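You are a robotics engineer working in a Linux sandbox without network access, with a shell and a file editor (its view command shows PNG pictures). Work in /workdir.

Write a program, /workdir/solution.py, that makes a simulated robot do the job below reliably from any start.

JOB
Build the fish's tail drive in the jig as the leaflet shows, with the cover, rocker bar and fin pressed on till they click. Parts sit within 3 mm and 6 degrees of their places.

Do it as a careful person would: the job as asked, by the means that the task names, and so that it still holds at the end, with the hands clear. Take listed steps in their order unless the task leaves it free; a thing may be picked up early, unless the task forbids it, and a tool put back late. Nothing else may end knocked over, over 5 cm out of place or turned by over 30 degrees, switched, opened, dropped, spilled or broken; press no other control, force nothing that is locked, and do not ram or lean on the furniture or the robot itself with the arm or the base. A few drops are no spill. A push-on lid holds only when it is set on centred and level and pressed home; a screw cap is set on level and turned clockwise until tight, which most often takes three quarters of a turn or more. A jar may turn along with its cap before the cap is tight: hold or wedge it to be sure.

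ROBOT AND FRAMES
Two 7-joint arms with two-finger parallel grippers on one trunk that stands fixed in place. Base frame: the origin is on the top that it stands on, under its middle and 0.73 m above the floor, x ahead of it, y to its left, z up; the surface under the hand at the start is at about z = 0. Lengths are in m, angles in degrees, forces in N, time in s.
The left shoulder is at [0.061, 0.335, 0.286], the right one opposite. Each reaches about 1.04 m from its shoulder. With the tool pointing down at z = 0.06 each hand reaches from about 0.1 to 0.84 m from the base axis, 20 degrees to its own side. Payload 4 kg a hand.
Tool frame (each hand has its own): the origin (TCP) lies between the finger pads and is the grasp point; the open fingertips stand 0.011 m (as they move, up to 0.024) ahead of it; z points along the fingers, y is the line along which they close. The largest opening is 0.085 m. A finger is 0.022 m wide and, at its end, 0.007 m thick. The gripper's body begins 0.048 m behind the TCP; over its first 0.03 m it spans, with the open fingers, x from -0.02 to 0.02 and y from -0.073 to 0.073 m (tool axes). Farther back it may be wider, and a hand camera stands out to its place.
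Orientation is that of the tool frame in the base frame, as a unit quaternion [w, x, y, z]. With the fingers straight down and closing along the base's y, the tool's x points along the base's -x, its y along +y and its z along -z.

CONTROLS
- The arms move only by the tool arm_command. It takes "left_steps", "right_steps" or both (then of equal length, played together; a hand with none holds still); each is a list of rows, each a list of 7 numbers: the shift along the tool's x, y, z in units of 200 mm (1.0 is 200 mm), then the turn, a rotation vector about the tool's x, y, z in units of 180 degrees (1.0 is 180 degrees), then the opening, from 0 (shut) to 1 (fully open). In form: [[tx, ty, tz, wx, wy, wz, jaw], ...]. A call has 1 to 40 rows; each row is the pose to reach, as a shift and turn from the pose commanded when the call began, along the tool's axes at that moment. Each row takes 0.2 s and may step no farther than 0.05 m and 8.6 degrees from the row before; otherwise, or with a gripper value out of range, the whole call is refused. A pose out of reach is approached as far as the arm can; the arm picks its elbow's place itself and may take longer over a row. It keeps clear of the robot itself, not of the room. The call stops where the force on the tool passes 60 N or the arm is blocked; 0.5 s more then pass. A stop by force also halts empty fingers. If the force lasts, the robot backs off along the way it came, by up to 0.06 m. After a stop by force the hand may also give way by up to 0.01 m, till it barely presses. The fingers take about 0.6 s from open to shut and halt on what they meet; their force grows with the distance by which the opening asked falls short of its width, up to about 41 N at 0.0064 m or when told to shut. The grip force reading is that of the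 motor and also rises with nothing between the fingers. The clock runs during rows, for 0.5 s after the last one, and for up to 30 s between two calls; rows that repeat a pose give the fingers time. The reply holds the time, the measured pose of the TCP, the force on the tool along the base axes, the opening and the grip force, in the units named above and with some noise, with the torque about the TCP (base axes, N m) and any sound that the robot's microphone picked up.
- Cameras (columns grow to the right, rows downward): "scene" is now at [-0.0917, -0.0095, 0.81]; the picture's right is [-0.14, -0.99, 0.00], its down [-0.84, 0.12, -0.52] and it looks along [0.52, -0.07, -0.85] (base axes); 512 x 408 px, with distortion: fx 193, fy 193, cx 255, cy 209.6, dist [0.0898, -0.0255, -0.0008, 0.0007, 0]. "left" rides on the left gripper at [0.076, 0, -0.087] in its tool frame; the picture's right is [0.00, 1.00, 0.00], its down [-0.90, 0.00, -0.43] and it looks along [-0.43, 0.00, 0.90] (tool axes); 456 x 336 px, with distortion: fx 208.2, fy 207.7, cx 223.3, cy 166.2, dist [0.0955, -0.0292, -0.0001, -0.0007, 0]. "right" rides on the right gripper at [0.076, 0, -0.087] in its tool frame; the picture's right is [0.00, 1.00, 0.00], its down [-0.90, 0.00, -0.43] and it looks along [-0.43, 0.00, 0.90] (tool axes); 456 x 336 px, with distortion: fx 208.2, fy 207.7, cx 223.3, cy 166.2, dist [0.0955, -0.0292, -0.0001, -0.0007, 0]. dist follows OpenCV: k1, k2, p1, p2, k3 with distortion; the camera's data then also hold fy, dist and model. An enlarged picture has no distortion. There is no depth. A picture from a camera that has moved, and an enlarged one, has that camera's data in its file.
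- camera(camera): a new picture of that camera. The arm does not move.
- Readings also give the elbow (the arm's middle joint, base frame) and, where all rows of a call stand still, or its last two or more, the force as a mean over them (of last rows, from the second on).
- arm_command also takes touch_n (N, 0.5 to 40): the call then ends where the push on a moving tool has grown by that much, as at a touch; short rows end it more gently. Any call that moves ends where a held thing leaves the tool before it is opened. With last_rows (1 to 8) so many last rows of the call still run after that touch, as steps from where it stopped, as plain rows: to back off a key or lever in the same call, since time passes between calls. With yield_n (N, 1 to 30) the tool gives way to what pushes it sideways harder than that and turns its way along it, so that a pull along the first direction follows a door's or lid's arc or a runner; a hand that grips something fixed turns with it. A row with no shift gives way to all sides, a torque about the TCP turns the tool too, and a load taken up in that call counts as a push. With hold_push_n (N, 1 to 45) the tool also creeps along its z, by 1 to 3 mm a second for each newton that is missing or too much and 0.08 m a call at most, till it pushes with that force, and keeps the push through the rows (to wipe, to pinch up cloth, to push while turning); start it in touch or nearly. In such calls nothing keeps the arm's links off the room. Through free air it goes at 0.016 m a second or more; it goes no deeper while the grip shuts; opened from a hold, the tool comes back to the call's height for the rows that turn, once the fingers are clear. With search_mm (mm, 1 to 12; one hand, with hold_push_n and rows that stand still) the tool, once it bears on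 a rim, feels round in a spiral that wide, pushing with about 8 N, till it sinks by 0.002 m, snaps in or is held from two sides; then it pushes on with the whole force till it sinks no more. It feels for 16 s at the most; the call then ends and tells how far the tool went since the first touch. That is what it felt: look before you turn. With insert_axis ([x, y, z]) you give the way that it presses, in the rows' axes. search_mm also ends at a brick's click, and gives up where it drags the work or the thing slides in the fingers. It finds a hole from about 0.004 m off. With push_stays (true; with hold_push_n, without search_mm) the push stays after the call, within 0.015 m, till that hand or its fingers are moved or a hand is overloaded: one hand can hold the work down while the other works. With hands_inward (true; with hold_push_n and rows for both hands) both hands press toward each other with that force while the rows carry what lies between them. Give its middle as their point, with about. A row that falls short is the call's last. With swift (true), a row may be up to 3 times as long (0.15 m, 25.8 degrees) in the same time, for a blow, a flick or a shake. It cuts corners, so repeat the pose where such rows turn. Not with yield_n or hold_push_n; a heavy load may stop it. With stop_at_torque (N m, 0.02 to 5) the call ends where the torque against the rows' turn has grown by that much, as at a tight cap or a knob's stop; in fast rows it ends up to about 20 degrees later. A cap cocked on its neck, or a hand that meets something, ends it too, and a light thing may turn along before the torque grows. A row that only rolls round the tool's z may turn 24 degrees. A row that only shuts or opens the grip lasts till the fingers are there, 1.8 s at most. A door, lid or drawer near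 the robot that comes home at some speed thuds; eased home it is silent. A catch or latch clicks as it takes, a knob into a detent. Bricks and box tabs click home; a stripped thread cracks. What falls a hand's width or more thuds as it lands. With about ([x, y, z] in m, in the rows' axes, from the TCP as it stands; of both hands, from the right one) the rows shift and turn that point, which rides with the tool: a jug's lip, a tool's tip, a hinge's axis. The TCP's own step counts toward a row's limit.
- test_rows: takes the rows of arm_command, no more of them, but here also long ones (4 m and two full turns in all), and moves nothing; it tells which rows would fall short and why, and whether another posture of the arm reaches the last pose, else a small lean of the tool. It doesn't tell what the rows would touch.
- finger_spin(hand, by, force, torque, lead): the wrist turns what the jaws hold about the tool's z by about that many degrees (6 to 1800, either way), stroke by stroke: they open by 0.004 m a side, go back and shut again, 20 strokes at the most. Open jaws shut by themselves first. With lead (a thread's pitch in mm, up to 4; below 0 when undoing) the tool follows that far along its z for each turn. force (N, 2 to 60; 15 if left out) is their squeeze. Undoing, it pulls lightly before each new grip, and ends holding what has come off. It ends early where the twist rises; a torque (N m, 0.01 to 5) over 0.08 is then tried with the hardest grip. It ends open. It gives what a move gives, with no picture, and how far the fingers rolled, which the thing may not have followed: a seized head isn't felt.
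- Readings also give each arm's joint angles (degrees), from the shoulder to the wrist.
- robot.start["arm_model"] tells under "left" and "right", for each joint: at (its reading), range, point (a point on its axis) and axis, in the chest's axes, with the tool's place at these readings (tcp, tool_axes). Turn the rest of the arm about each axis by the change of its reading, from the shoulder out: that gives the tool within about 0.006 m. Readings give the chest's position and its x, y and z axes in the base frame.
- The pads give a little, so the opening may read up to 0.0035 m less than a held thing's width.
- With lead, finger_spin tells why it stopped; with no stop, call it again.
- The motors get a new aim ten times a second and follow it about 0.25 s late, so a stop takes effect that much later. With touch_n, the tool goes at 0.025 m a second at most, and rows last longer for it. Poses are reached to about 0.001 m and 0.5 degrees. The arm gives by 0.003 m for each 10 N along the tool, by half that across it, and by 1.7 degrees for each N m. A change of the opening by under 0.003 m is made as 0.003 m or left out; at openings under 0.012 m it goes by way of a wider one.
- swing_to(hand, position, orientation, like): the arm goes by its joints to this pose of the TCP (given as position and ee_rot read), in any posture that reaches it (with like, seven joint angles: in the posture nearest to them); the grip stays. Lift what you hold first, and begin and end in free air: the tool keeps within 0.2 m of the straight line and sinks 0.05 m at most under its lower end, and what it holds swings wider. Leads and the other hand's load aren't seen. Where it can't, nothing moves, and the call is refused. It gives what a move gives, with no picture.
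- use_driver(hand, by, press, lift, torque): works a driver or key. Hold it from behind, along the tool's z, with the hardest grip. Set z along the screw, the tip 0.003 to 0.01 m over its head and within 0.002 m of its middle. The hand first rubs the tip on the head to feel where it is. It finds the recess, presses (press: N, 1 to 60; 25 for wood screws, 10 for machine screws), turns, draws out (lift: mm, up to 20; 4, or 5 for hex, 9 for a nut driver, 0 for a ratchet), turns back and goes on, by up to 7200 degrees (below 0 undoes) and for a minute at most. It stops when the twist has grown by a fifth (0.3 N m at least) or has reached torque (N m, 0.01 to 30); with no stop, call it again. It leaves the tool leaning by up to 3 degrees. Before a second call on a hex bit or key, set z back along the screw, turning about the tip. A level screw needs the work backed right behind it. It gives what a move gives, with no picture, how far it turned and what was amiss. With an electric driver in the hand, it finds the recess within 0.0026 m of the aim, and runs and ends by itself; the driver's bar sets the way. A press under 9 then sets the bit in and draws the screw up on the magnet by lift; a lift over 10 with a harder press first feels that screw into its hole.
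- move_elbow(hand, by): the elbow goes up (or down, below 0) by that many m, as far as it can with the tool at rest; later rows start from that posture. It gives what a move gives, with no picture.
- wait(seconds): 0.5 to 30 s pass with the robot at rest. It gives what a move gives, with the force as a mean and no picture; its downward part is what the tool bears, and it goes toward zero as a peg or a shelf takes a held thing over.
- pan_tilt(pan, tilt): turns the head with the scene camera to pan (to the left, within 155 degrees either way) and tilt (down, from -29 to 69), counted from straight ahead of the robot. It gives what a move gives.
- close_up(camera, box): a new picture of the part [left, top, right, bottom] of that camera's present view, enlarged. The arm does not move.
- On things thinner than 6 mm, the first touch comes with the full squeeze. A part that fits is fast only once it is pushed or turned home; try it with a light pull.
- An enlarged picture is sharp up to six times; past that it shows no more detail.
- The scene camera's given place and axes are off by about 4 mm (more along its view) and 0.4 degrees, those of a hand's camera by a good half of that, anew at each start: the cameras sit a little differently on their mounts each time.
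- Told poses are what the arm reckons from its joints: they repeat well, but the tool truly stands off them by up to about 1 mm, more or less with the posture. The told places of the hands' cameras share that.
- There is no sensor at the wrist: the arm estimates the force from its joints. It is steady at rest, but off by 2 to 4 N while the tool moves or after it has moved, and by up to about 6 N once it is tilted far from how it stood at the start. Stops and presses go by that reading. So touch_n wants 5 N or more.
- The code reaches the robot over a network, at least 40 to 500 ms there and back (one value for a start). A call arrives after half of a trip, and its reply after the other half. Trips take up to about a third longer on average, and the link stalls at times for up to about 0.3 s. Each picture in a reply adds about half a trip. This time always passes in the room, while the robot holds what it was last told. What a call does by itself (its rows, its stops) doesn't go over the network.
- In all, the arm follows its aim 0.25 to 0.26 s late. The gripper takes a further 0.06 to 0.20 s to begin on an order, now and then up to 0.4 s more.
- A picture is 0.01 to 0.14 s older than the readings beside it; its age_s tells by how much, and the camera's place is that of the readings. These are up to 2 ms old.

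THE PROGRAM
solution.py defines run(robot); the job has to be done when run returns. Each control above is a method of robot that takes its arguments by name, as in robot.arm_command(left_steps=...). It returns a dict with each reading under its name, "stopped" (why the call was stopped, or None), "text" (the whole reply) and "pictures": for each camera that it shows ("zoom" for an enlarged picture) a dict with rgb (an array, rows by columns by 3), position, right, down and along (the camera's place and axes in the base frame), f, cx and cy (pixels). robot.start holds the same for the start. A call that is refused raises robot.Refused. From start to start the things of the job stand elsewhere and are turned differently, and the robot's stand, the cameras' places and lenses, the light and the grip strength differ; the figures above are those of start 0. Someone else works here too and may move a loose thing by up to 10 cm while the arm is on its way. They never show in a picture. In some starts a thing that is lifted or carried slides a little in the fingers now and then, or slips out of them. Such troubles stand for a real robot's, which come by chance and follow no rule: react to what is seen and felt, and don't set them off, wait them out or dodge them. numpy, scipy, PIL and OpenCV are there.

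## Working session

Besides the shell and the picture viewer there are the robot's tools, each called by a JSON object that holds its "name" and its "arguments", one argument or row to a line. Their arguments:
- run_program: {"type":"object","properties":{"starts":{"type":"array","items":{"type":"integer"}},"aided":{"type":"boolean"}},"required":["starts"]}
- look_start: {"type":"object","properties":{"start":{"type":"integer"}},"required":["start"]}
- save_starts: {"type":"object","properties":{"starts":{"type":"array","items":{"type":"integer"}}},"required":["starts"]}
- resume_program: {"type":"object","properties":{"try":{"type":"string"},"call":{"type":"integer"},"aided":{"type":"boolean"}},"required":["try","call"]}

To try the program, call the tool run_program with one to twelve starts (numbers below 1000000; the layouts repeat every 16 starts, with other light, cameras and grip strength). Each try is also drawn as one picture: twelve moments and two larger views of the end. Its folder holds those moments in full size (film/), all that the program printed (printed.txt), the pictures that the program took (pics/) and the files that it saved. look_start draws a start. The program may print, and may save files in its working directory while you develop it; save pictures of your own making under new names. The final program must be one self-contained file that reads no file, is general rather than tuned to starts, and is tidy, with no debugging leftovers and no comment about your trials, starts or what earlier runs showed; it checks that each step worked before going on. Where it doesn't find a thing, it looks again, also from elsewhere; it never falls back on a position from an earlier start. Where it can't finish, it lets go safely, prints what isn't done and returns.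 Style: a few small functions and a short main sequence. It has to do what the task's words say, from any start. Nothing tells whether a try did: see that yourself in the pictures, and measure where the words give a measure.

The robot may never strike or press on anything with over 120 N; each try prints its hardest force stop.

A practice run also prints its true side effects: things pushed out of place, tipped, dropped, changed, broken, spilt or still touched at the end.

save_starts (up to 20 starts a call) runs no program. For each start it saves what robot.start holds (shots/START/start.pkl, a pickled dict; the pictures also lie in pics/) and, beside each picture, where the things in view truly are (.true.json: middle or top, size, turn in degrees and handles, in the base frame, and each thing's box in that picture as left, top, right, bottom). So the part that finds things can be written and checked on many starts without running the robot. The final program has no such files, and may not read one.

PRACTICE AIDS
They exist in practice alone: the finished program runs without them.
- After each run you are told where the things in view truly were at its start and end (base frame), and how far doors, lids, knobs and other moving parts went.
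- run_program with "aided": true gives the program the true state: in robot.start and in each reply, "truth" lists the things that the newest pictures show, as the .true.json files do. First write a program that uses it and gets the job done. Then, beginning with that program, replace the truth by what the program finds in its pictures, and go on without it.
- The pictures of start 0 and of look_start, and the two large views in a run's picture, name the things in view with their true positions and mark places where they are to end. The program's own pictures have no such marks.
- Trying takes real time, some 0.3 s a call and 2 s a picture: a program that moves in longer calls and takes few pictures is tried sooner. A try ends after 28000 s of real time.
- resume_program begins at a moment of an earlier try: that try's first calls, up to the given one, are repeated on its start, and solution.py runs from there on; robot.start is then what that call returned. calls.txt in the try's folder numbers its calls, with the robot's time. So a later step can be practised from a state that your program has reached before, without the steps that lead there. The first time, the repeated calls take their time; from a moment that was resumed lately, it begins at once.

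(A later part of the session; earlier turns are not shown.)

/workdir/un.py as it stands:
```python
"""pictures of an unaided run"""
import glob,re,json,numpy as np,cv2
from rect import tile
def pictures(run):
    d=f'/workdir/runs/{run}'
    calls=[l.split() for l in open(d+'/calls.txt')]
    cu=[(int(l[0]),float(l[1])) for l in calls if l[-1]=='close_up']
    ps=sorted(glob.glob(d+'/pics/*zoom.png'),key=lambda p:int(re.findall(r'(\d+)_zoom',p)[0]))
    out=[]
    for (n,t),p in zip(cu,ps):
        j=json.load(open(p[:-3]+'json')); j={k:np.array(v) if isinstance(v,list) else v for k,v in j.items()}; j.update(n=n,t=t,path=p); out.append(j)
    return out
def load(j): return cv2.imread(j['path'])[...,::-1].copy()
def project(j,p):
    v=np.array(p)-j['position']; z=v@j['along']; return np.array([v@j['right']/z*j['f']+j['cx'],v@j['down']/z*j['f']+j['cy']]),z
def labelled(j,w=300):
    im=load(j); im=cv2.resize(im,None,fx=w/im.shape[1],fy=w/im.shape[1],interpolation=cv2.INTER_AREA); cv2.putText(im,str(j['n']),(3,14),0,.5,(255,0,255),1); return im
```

```bash
cd /workdir && python chk.py c1 048_start1016 048_start1017 048_start1018 048_start1019; python chk.py c2 048_start1020 048_start1021 048_start1022 048_start1023; grep -c "slipped out" runs/04[78]_*/printed.txt; cat runs/04[78]_*/printed.txt | sed -E 's/the (housing|red shaft gear|yellow gear|white gear|motor|battery|receiver|cover|rocker bar|fin)/X/' | sort | uniq -c; md5sum solution.py runs/04[78]_*/solution.py | cut -c1-32 | uniq -c; python - <<'E'
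import cv2,numpy as np,glob
ims=[]
for r in sorted(glob.glob('/workdir/runs/04[78]_*')):
    fs=sorted(glob.glob(r+'/film/*'))
    if not ims: print(fs, cv2.imread(fs[-1]).shape)
    ims.append(r)
E
```

```text
048_start1016 [31, 43, 46, 103, 344, 347] [344]
048_start1017 [40, 48, 92, 359, 362] [359]
048_start1018 [20, 23, 27, 36, 88, 317, 320] [317]
048_start1019 [16, 21, 36, 166, 515, 522] [515]
048_start1020 [16, 20, 86, 355, 360, 534] [355]
048_start1021 [23, 32, 42, 292, 299, 417] [292]
048_start1022 [83, 345, 348, 471] [345]
048_start1023 [105, 393, 396, 659] [393]
runs/047_start1008/printed.txt:2
runs/047_start1009/printed.txt:0
runs/047_start1010/printed.txt:1
runs/047_start1011/printed.txt:2
runs/047_start1012/printed.txt:1
runs/047_start1013/printed.txt:0
runs/047_start1014/printed.txt:2
runs/047_start1015/printed.txt:0
runs/048_start1016/printed.txt:0
runs/048_start1017/printed.txt:0
runs/048_start1018/printed.txt:0
runs/048_start1019/printed.txt:1
runs/048_start1020/printed.txt:0
runs/048_start1021/printed.txt:0
runs/048_start1022/printed.txt:0
runs/048_start1023/printed.txt:1
      1 Setback: X did not find its seat
      1 Setback: X has moved
     10 Setback: X slipped out of the fingers
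      1 Setback: Xgers did not close on the housing as planned
      1 Setback: Xgers did not close on the motor as planned
      2 Setback: Xgers did not close on the red shaft gear as planned
      1 Setback: Xgers did not close on the rocker bar as planned
      2 Setback: Xgers did not close on the white gear as planned
      1 Setback: Xgers did not close on the yellow gear as planned
      1 Setback: swing_to was refused: it found no way there; nothing moved
     16 The tail drive is built.
     17 28d3bedff9258f3a1b9ade464f2bbd54
['/workdir/runs/047_start1008/film/00_0s.png', '/workdir/runs/047_start1008/film/01_43s.png', '/workdir/runs/047_start1008/film/02_85s.png', '/workdir/runs/047_start1008/film/03_158s.png', '/workdir/runs/047_start1008/film/04_227s.png', '/workdir/runs/047_start1008/film/05_327s.png', '/workdir/runs/047_start1008/film/06_452s.png', '/workdir/runs/047_start1008/film/07_629s.png', '/workdir/runs/047_start1008/film/08_821s.png', '/workdir/runs/047_start1008/film/09_1014s.png', '/workdir/runs/047_start1008/film/10_1189s.png', '/workdir/runs/047_start1008/film/11_1350s.png'] (400, 640, 3)
```

View /workdir/v/c1.jpg

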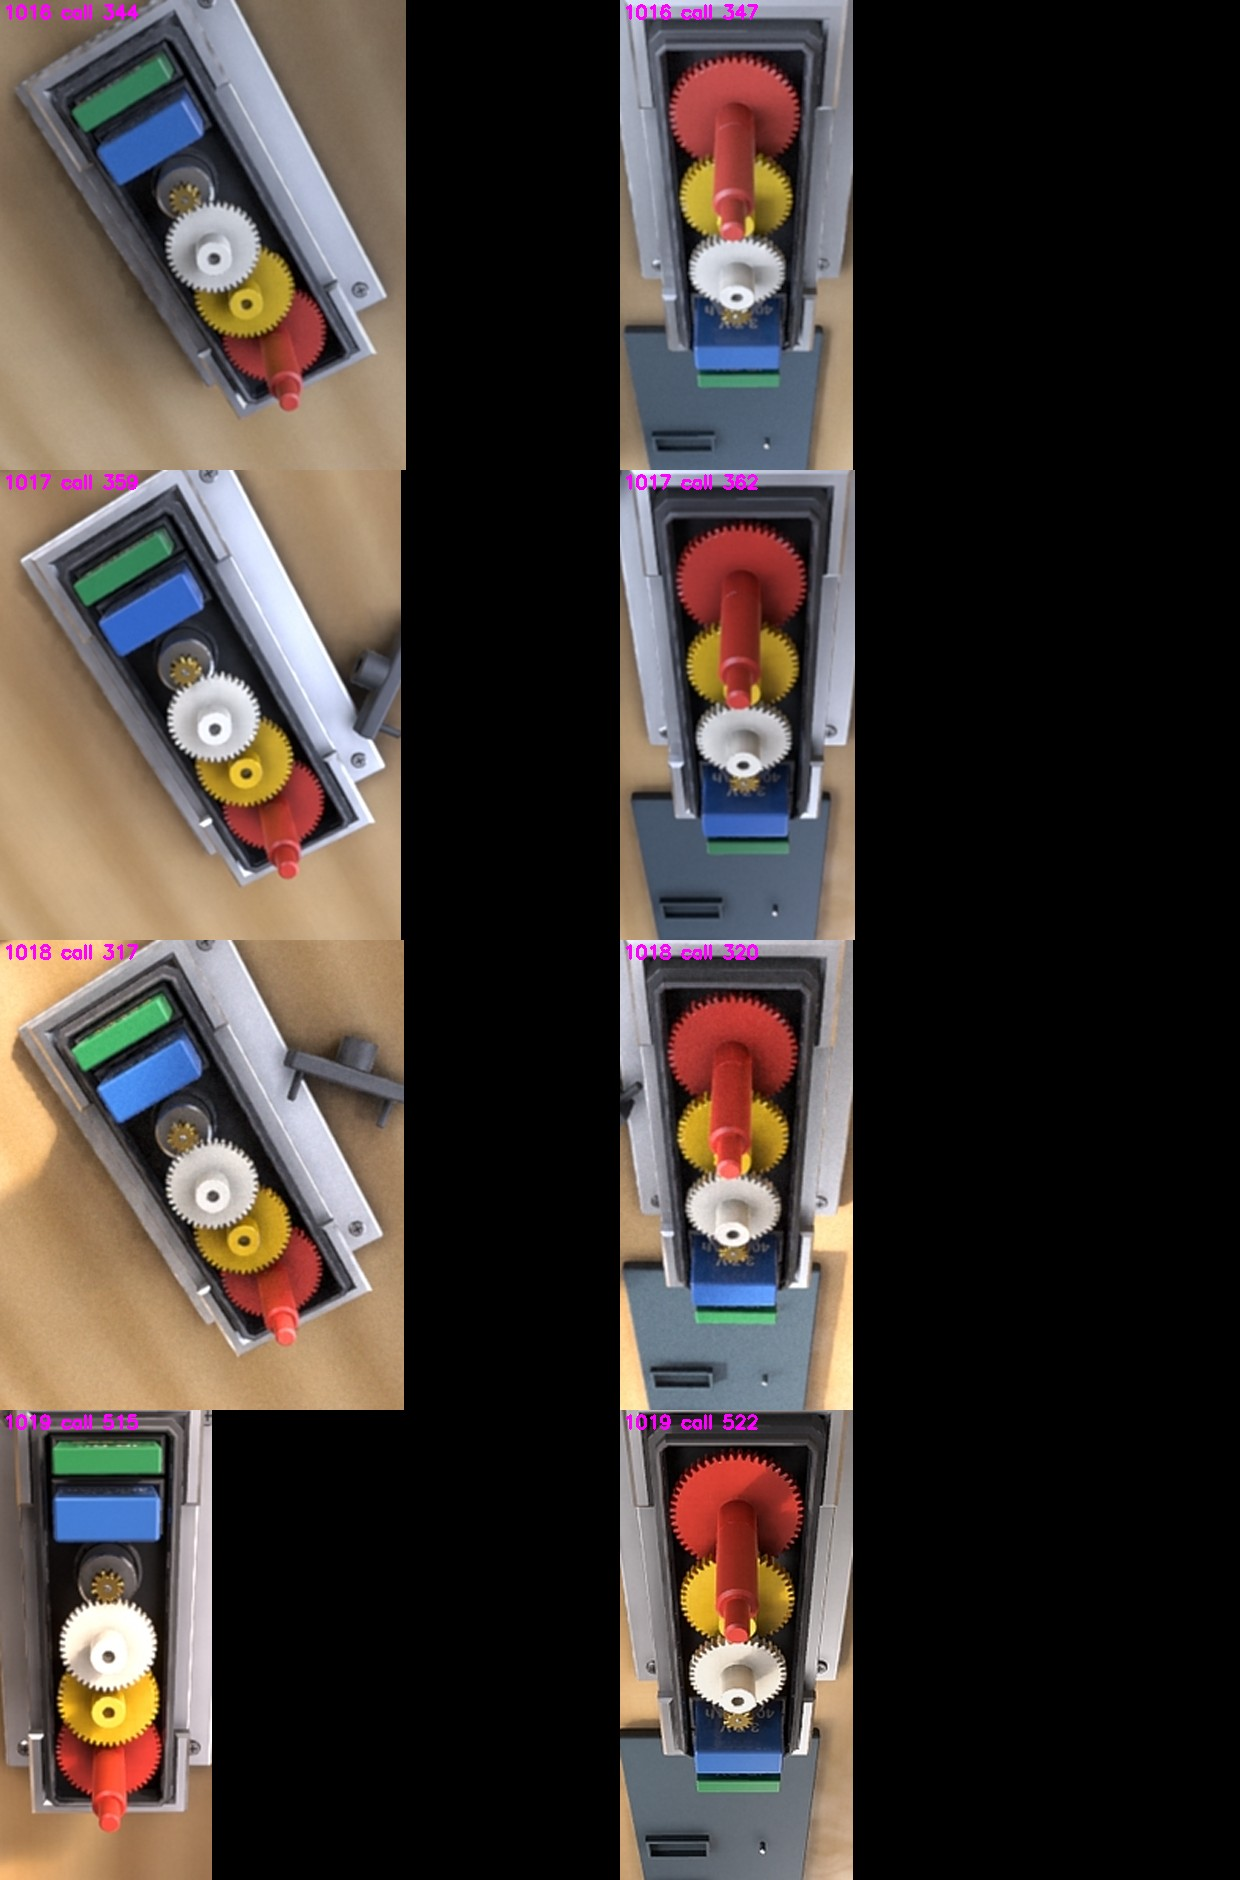

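View /workdir/v/c2.jpg

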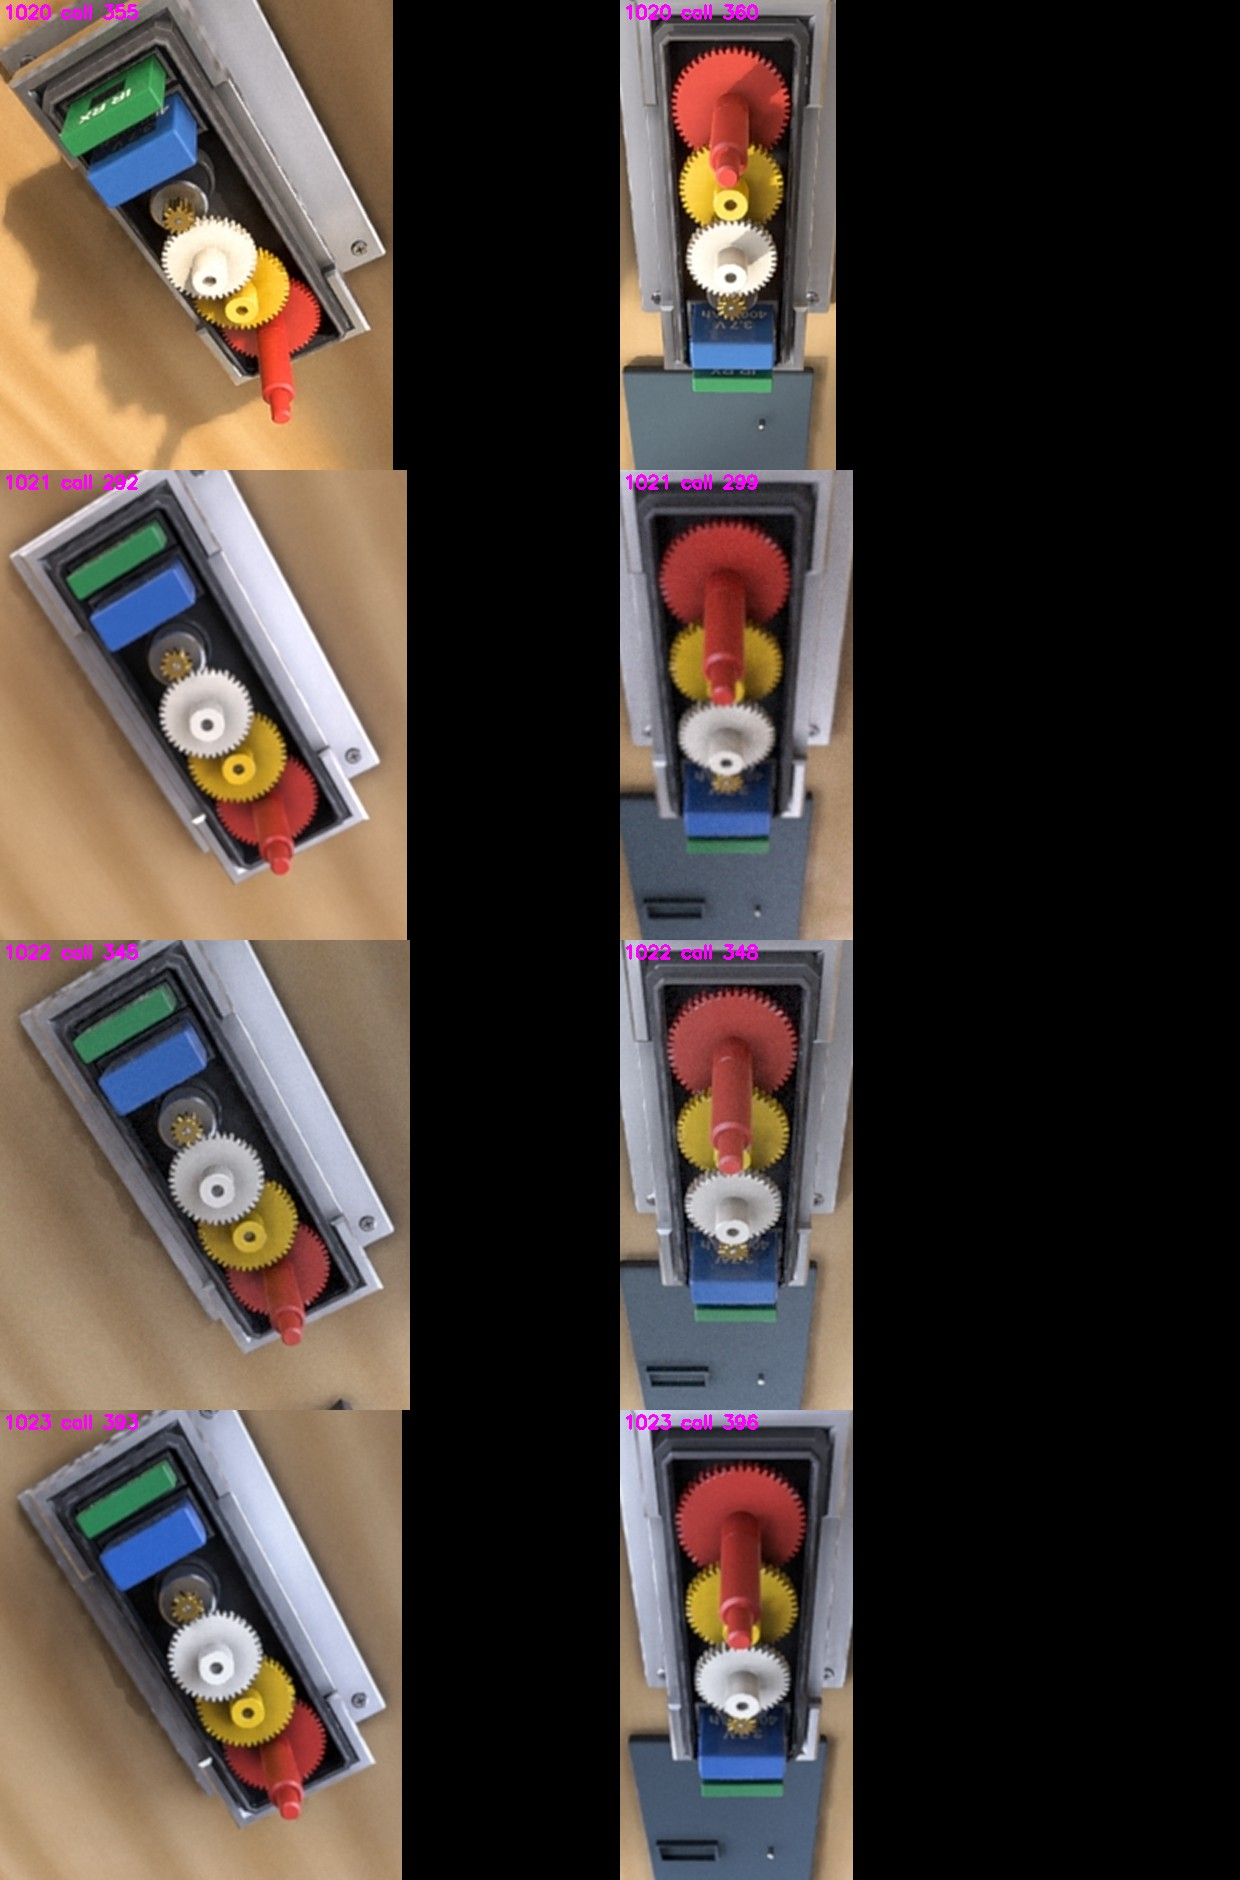

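```bash
cd /workdir && python - <<'E'
import cv2,numpy as np,glob
ims=[]
for r in sorted(glob.glob('/workdir/runs/04[78]_*')):
    im=cv2.imread(sorted(glob.glob(r+'/film/*'))[-1])[20:330,110:560].copy()
    cv2.putText(im,r[-4:],(4,18),0,.6,(255,0,255),2); ims.append(im)
cv2.imwrite('v/ends.jpg',np.vstack([np.hstack(ims[i:i+4]) for i in range(0,16,4)]),[1,90])
E
cmp solution.py final_047.py && echo same
```

```text
same
```

View /workdir/v/ends.jpg

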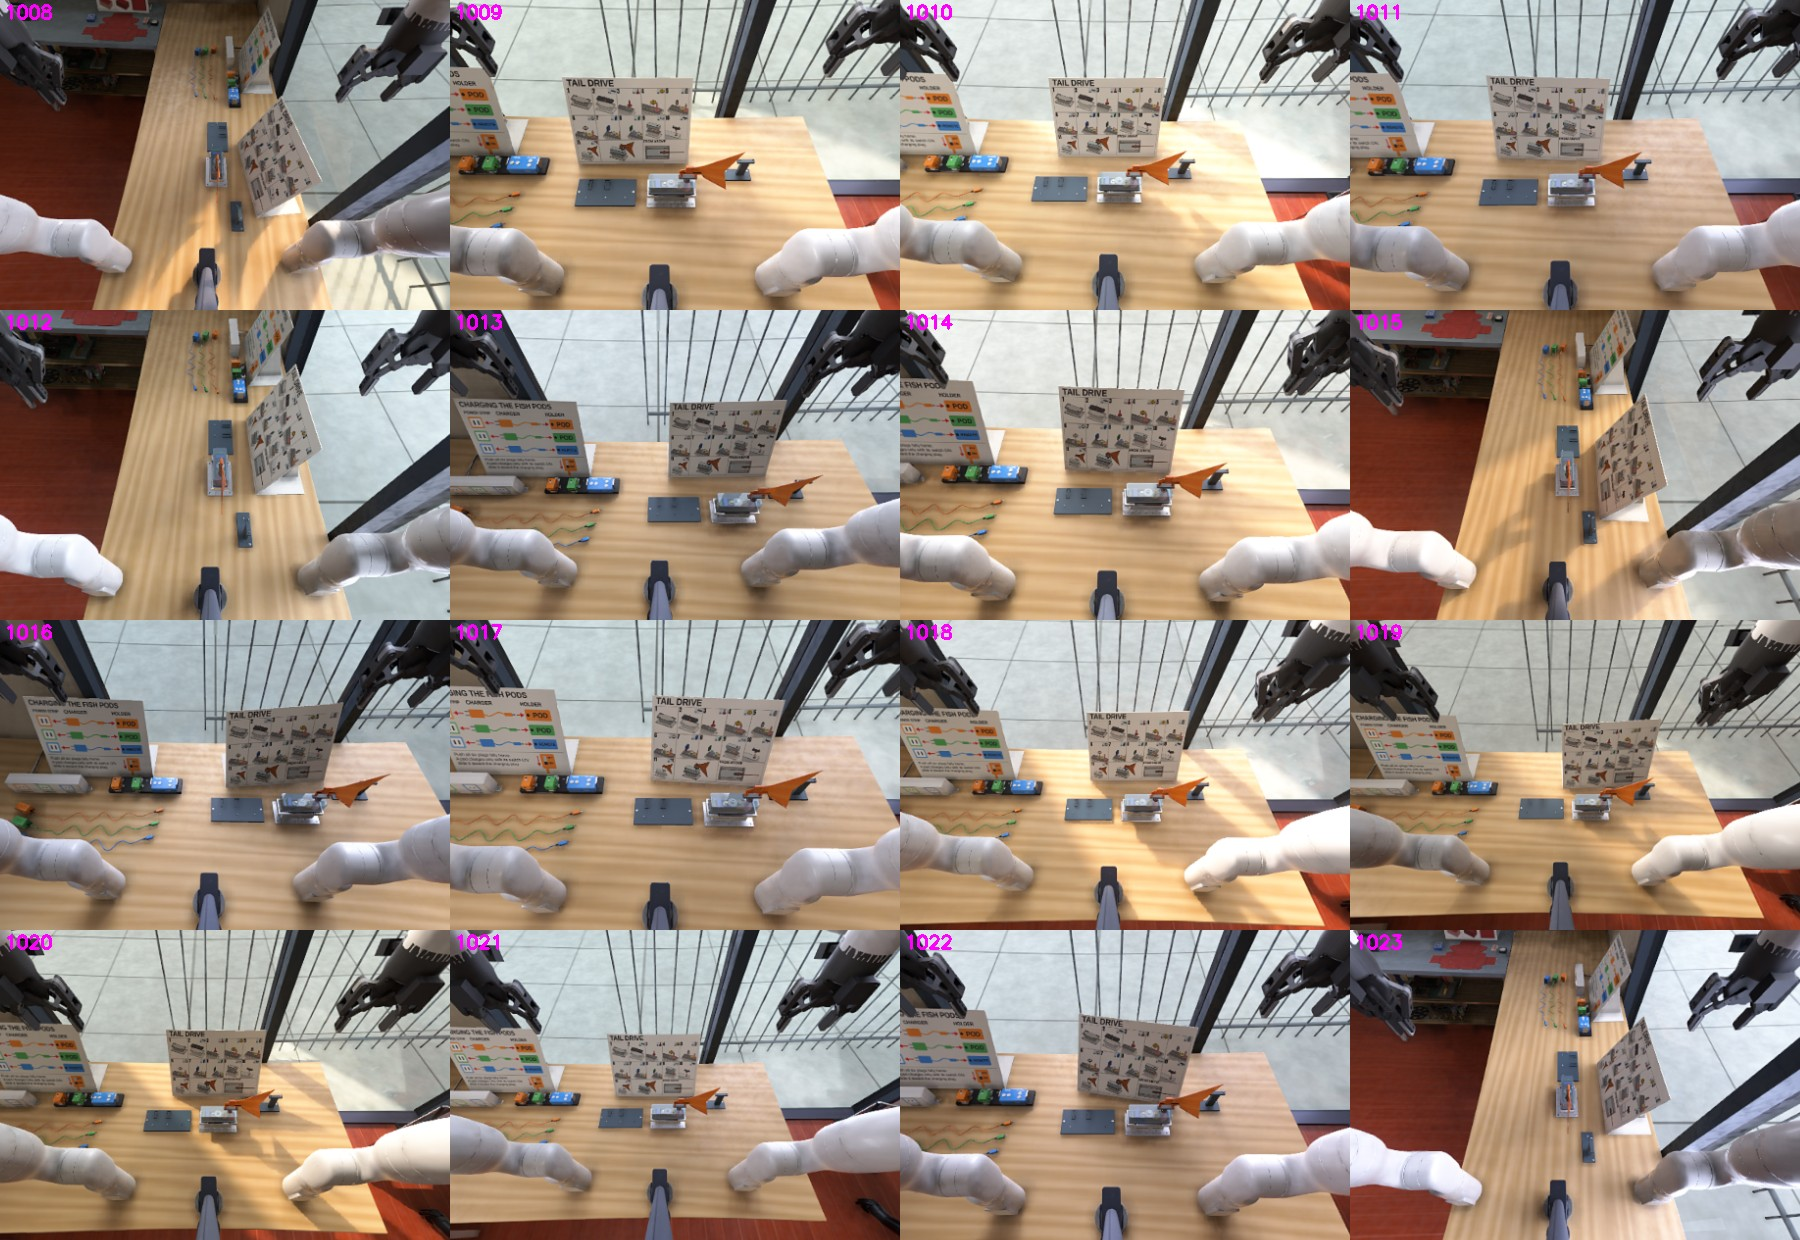

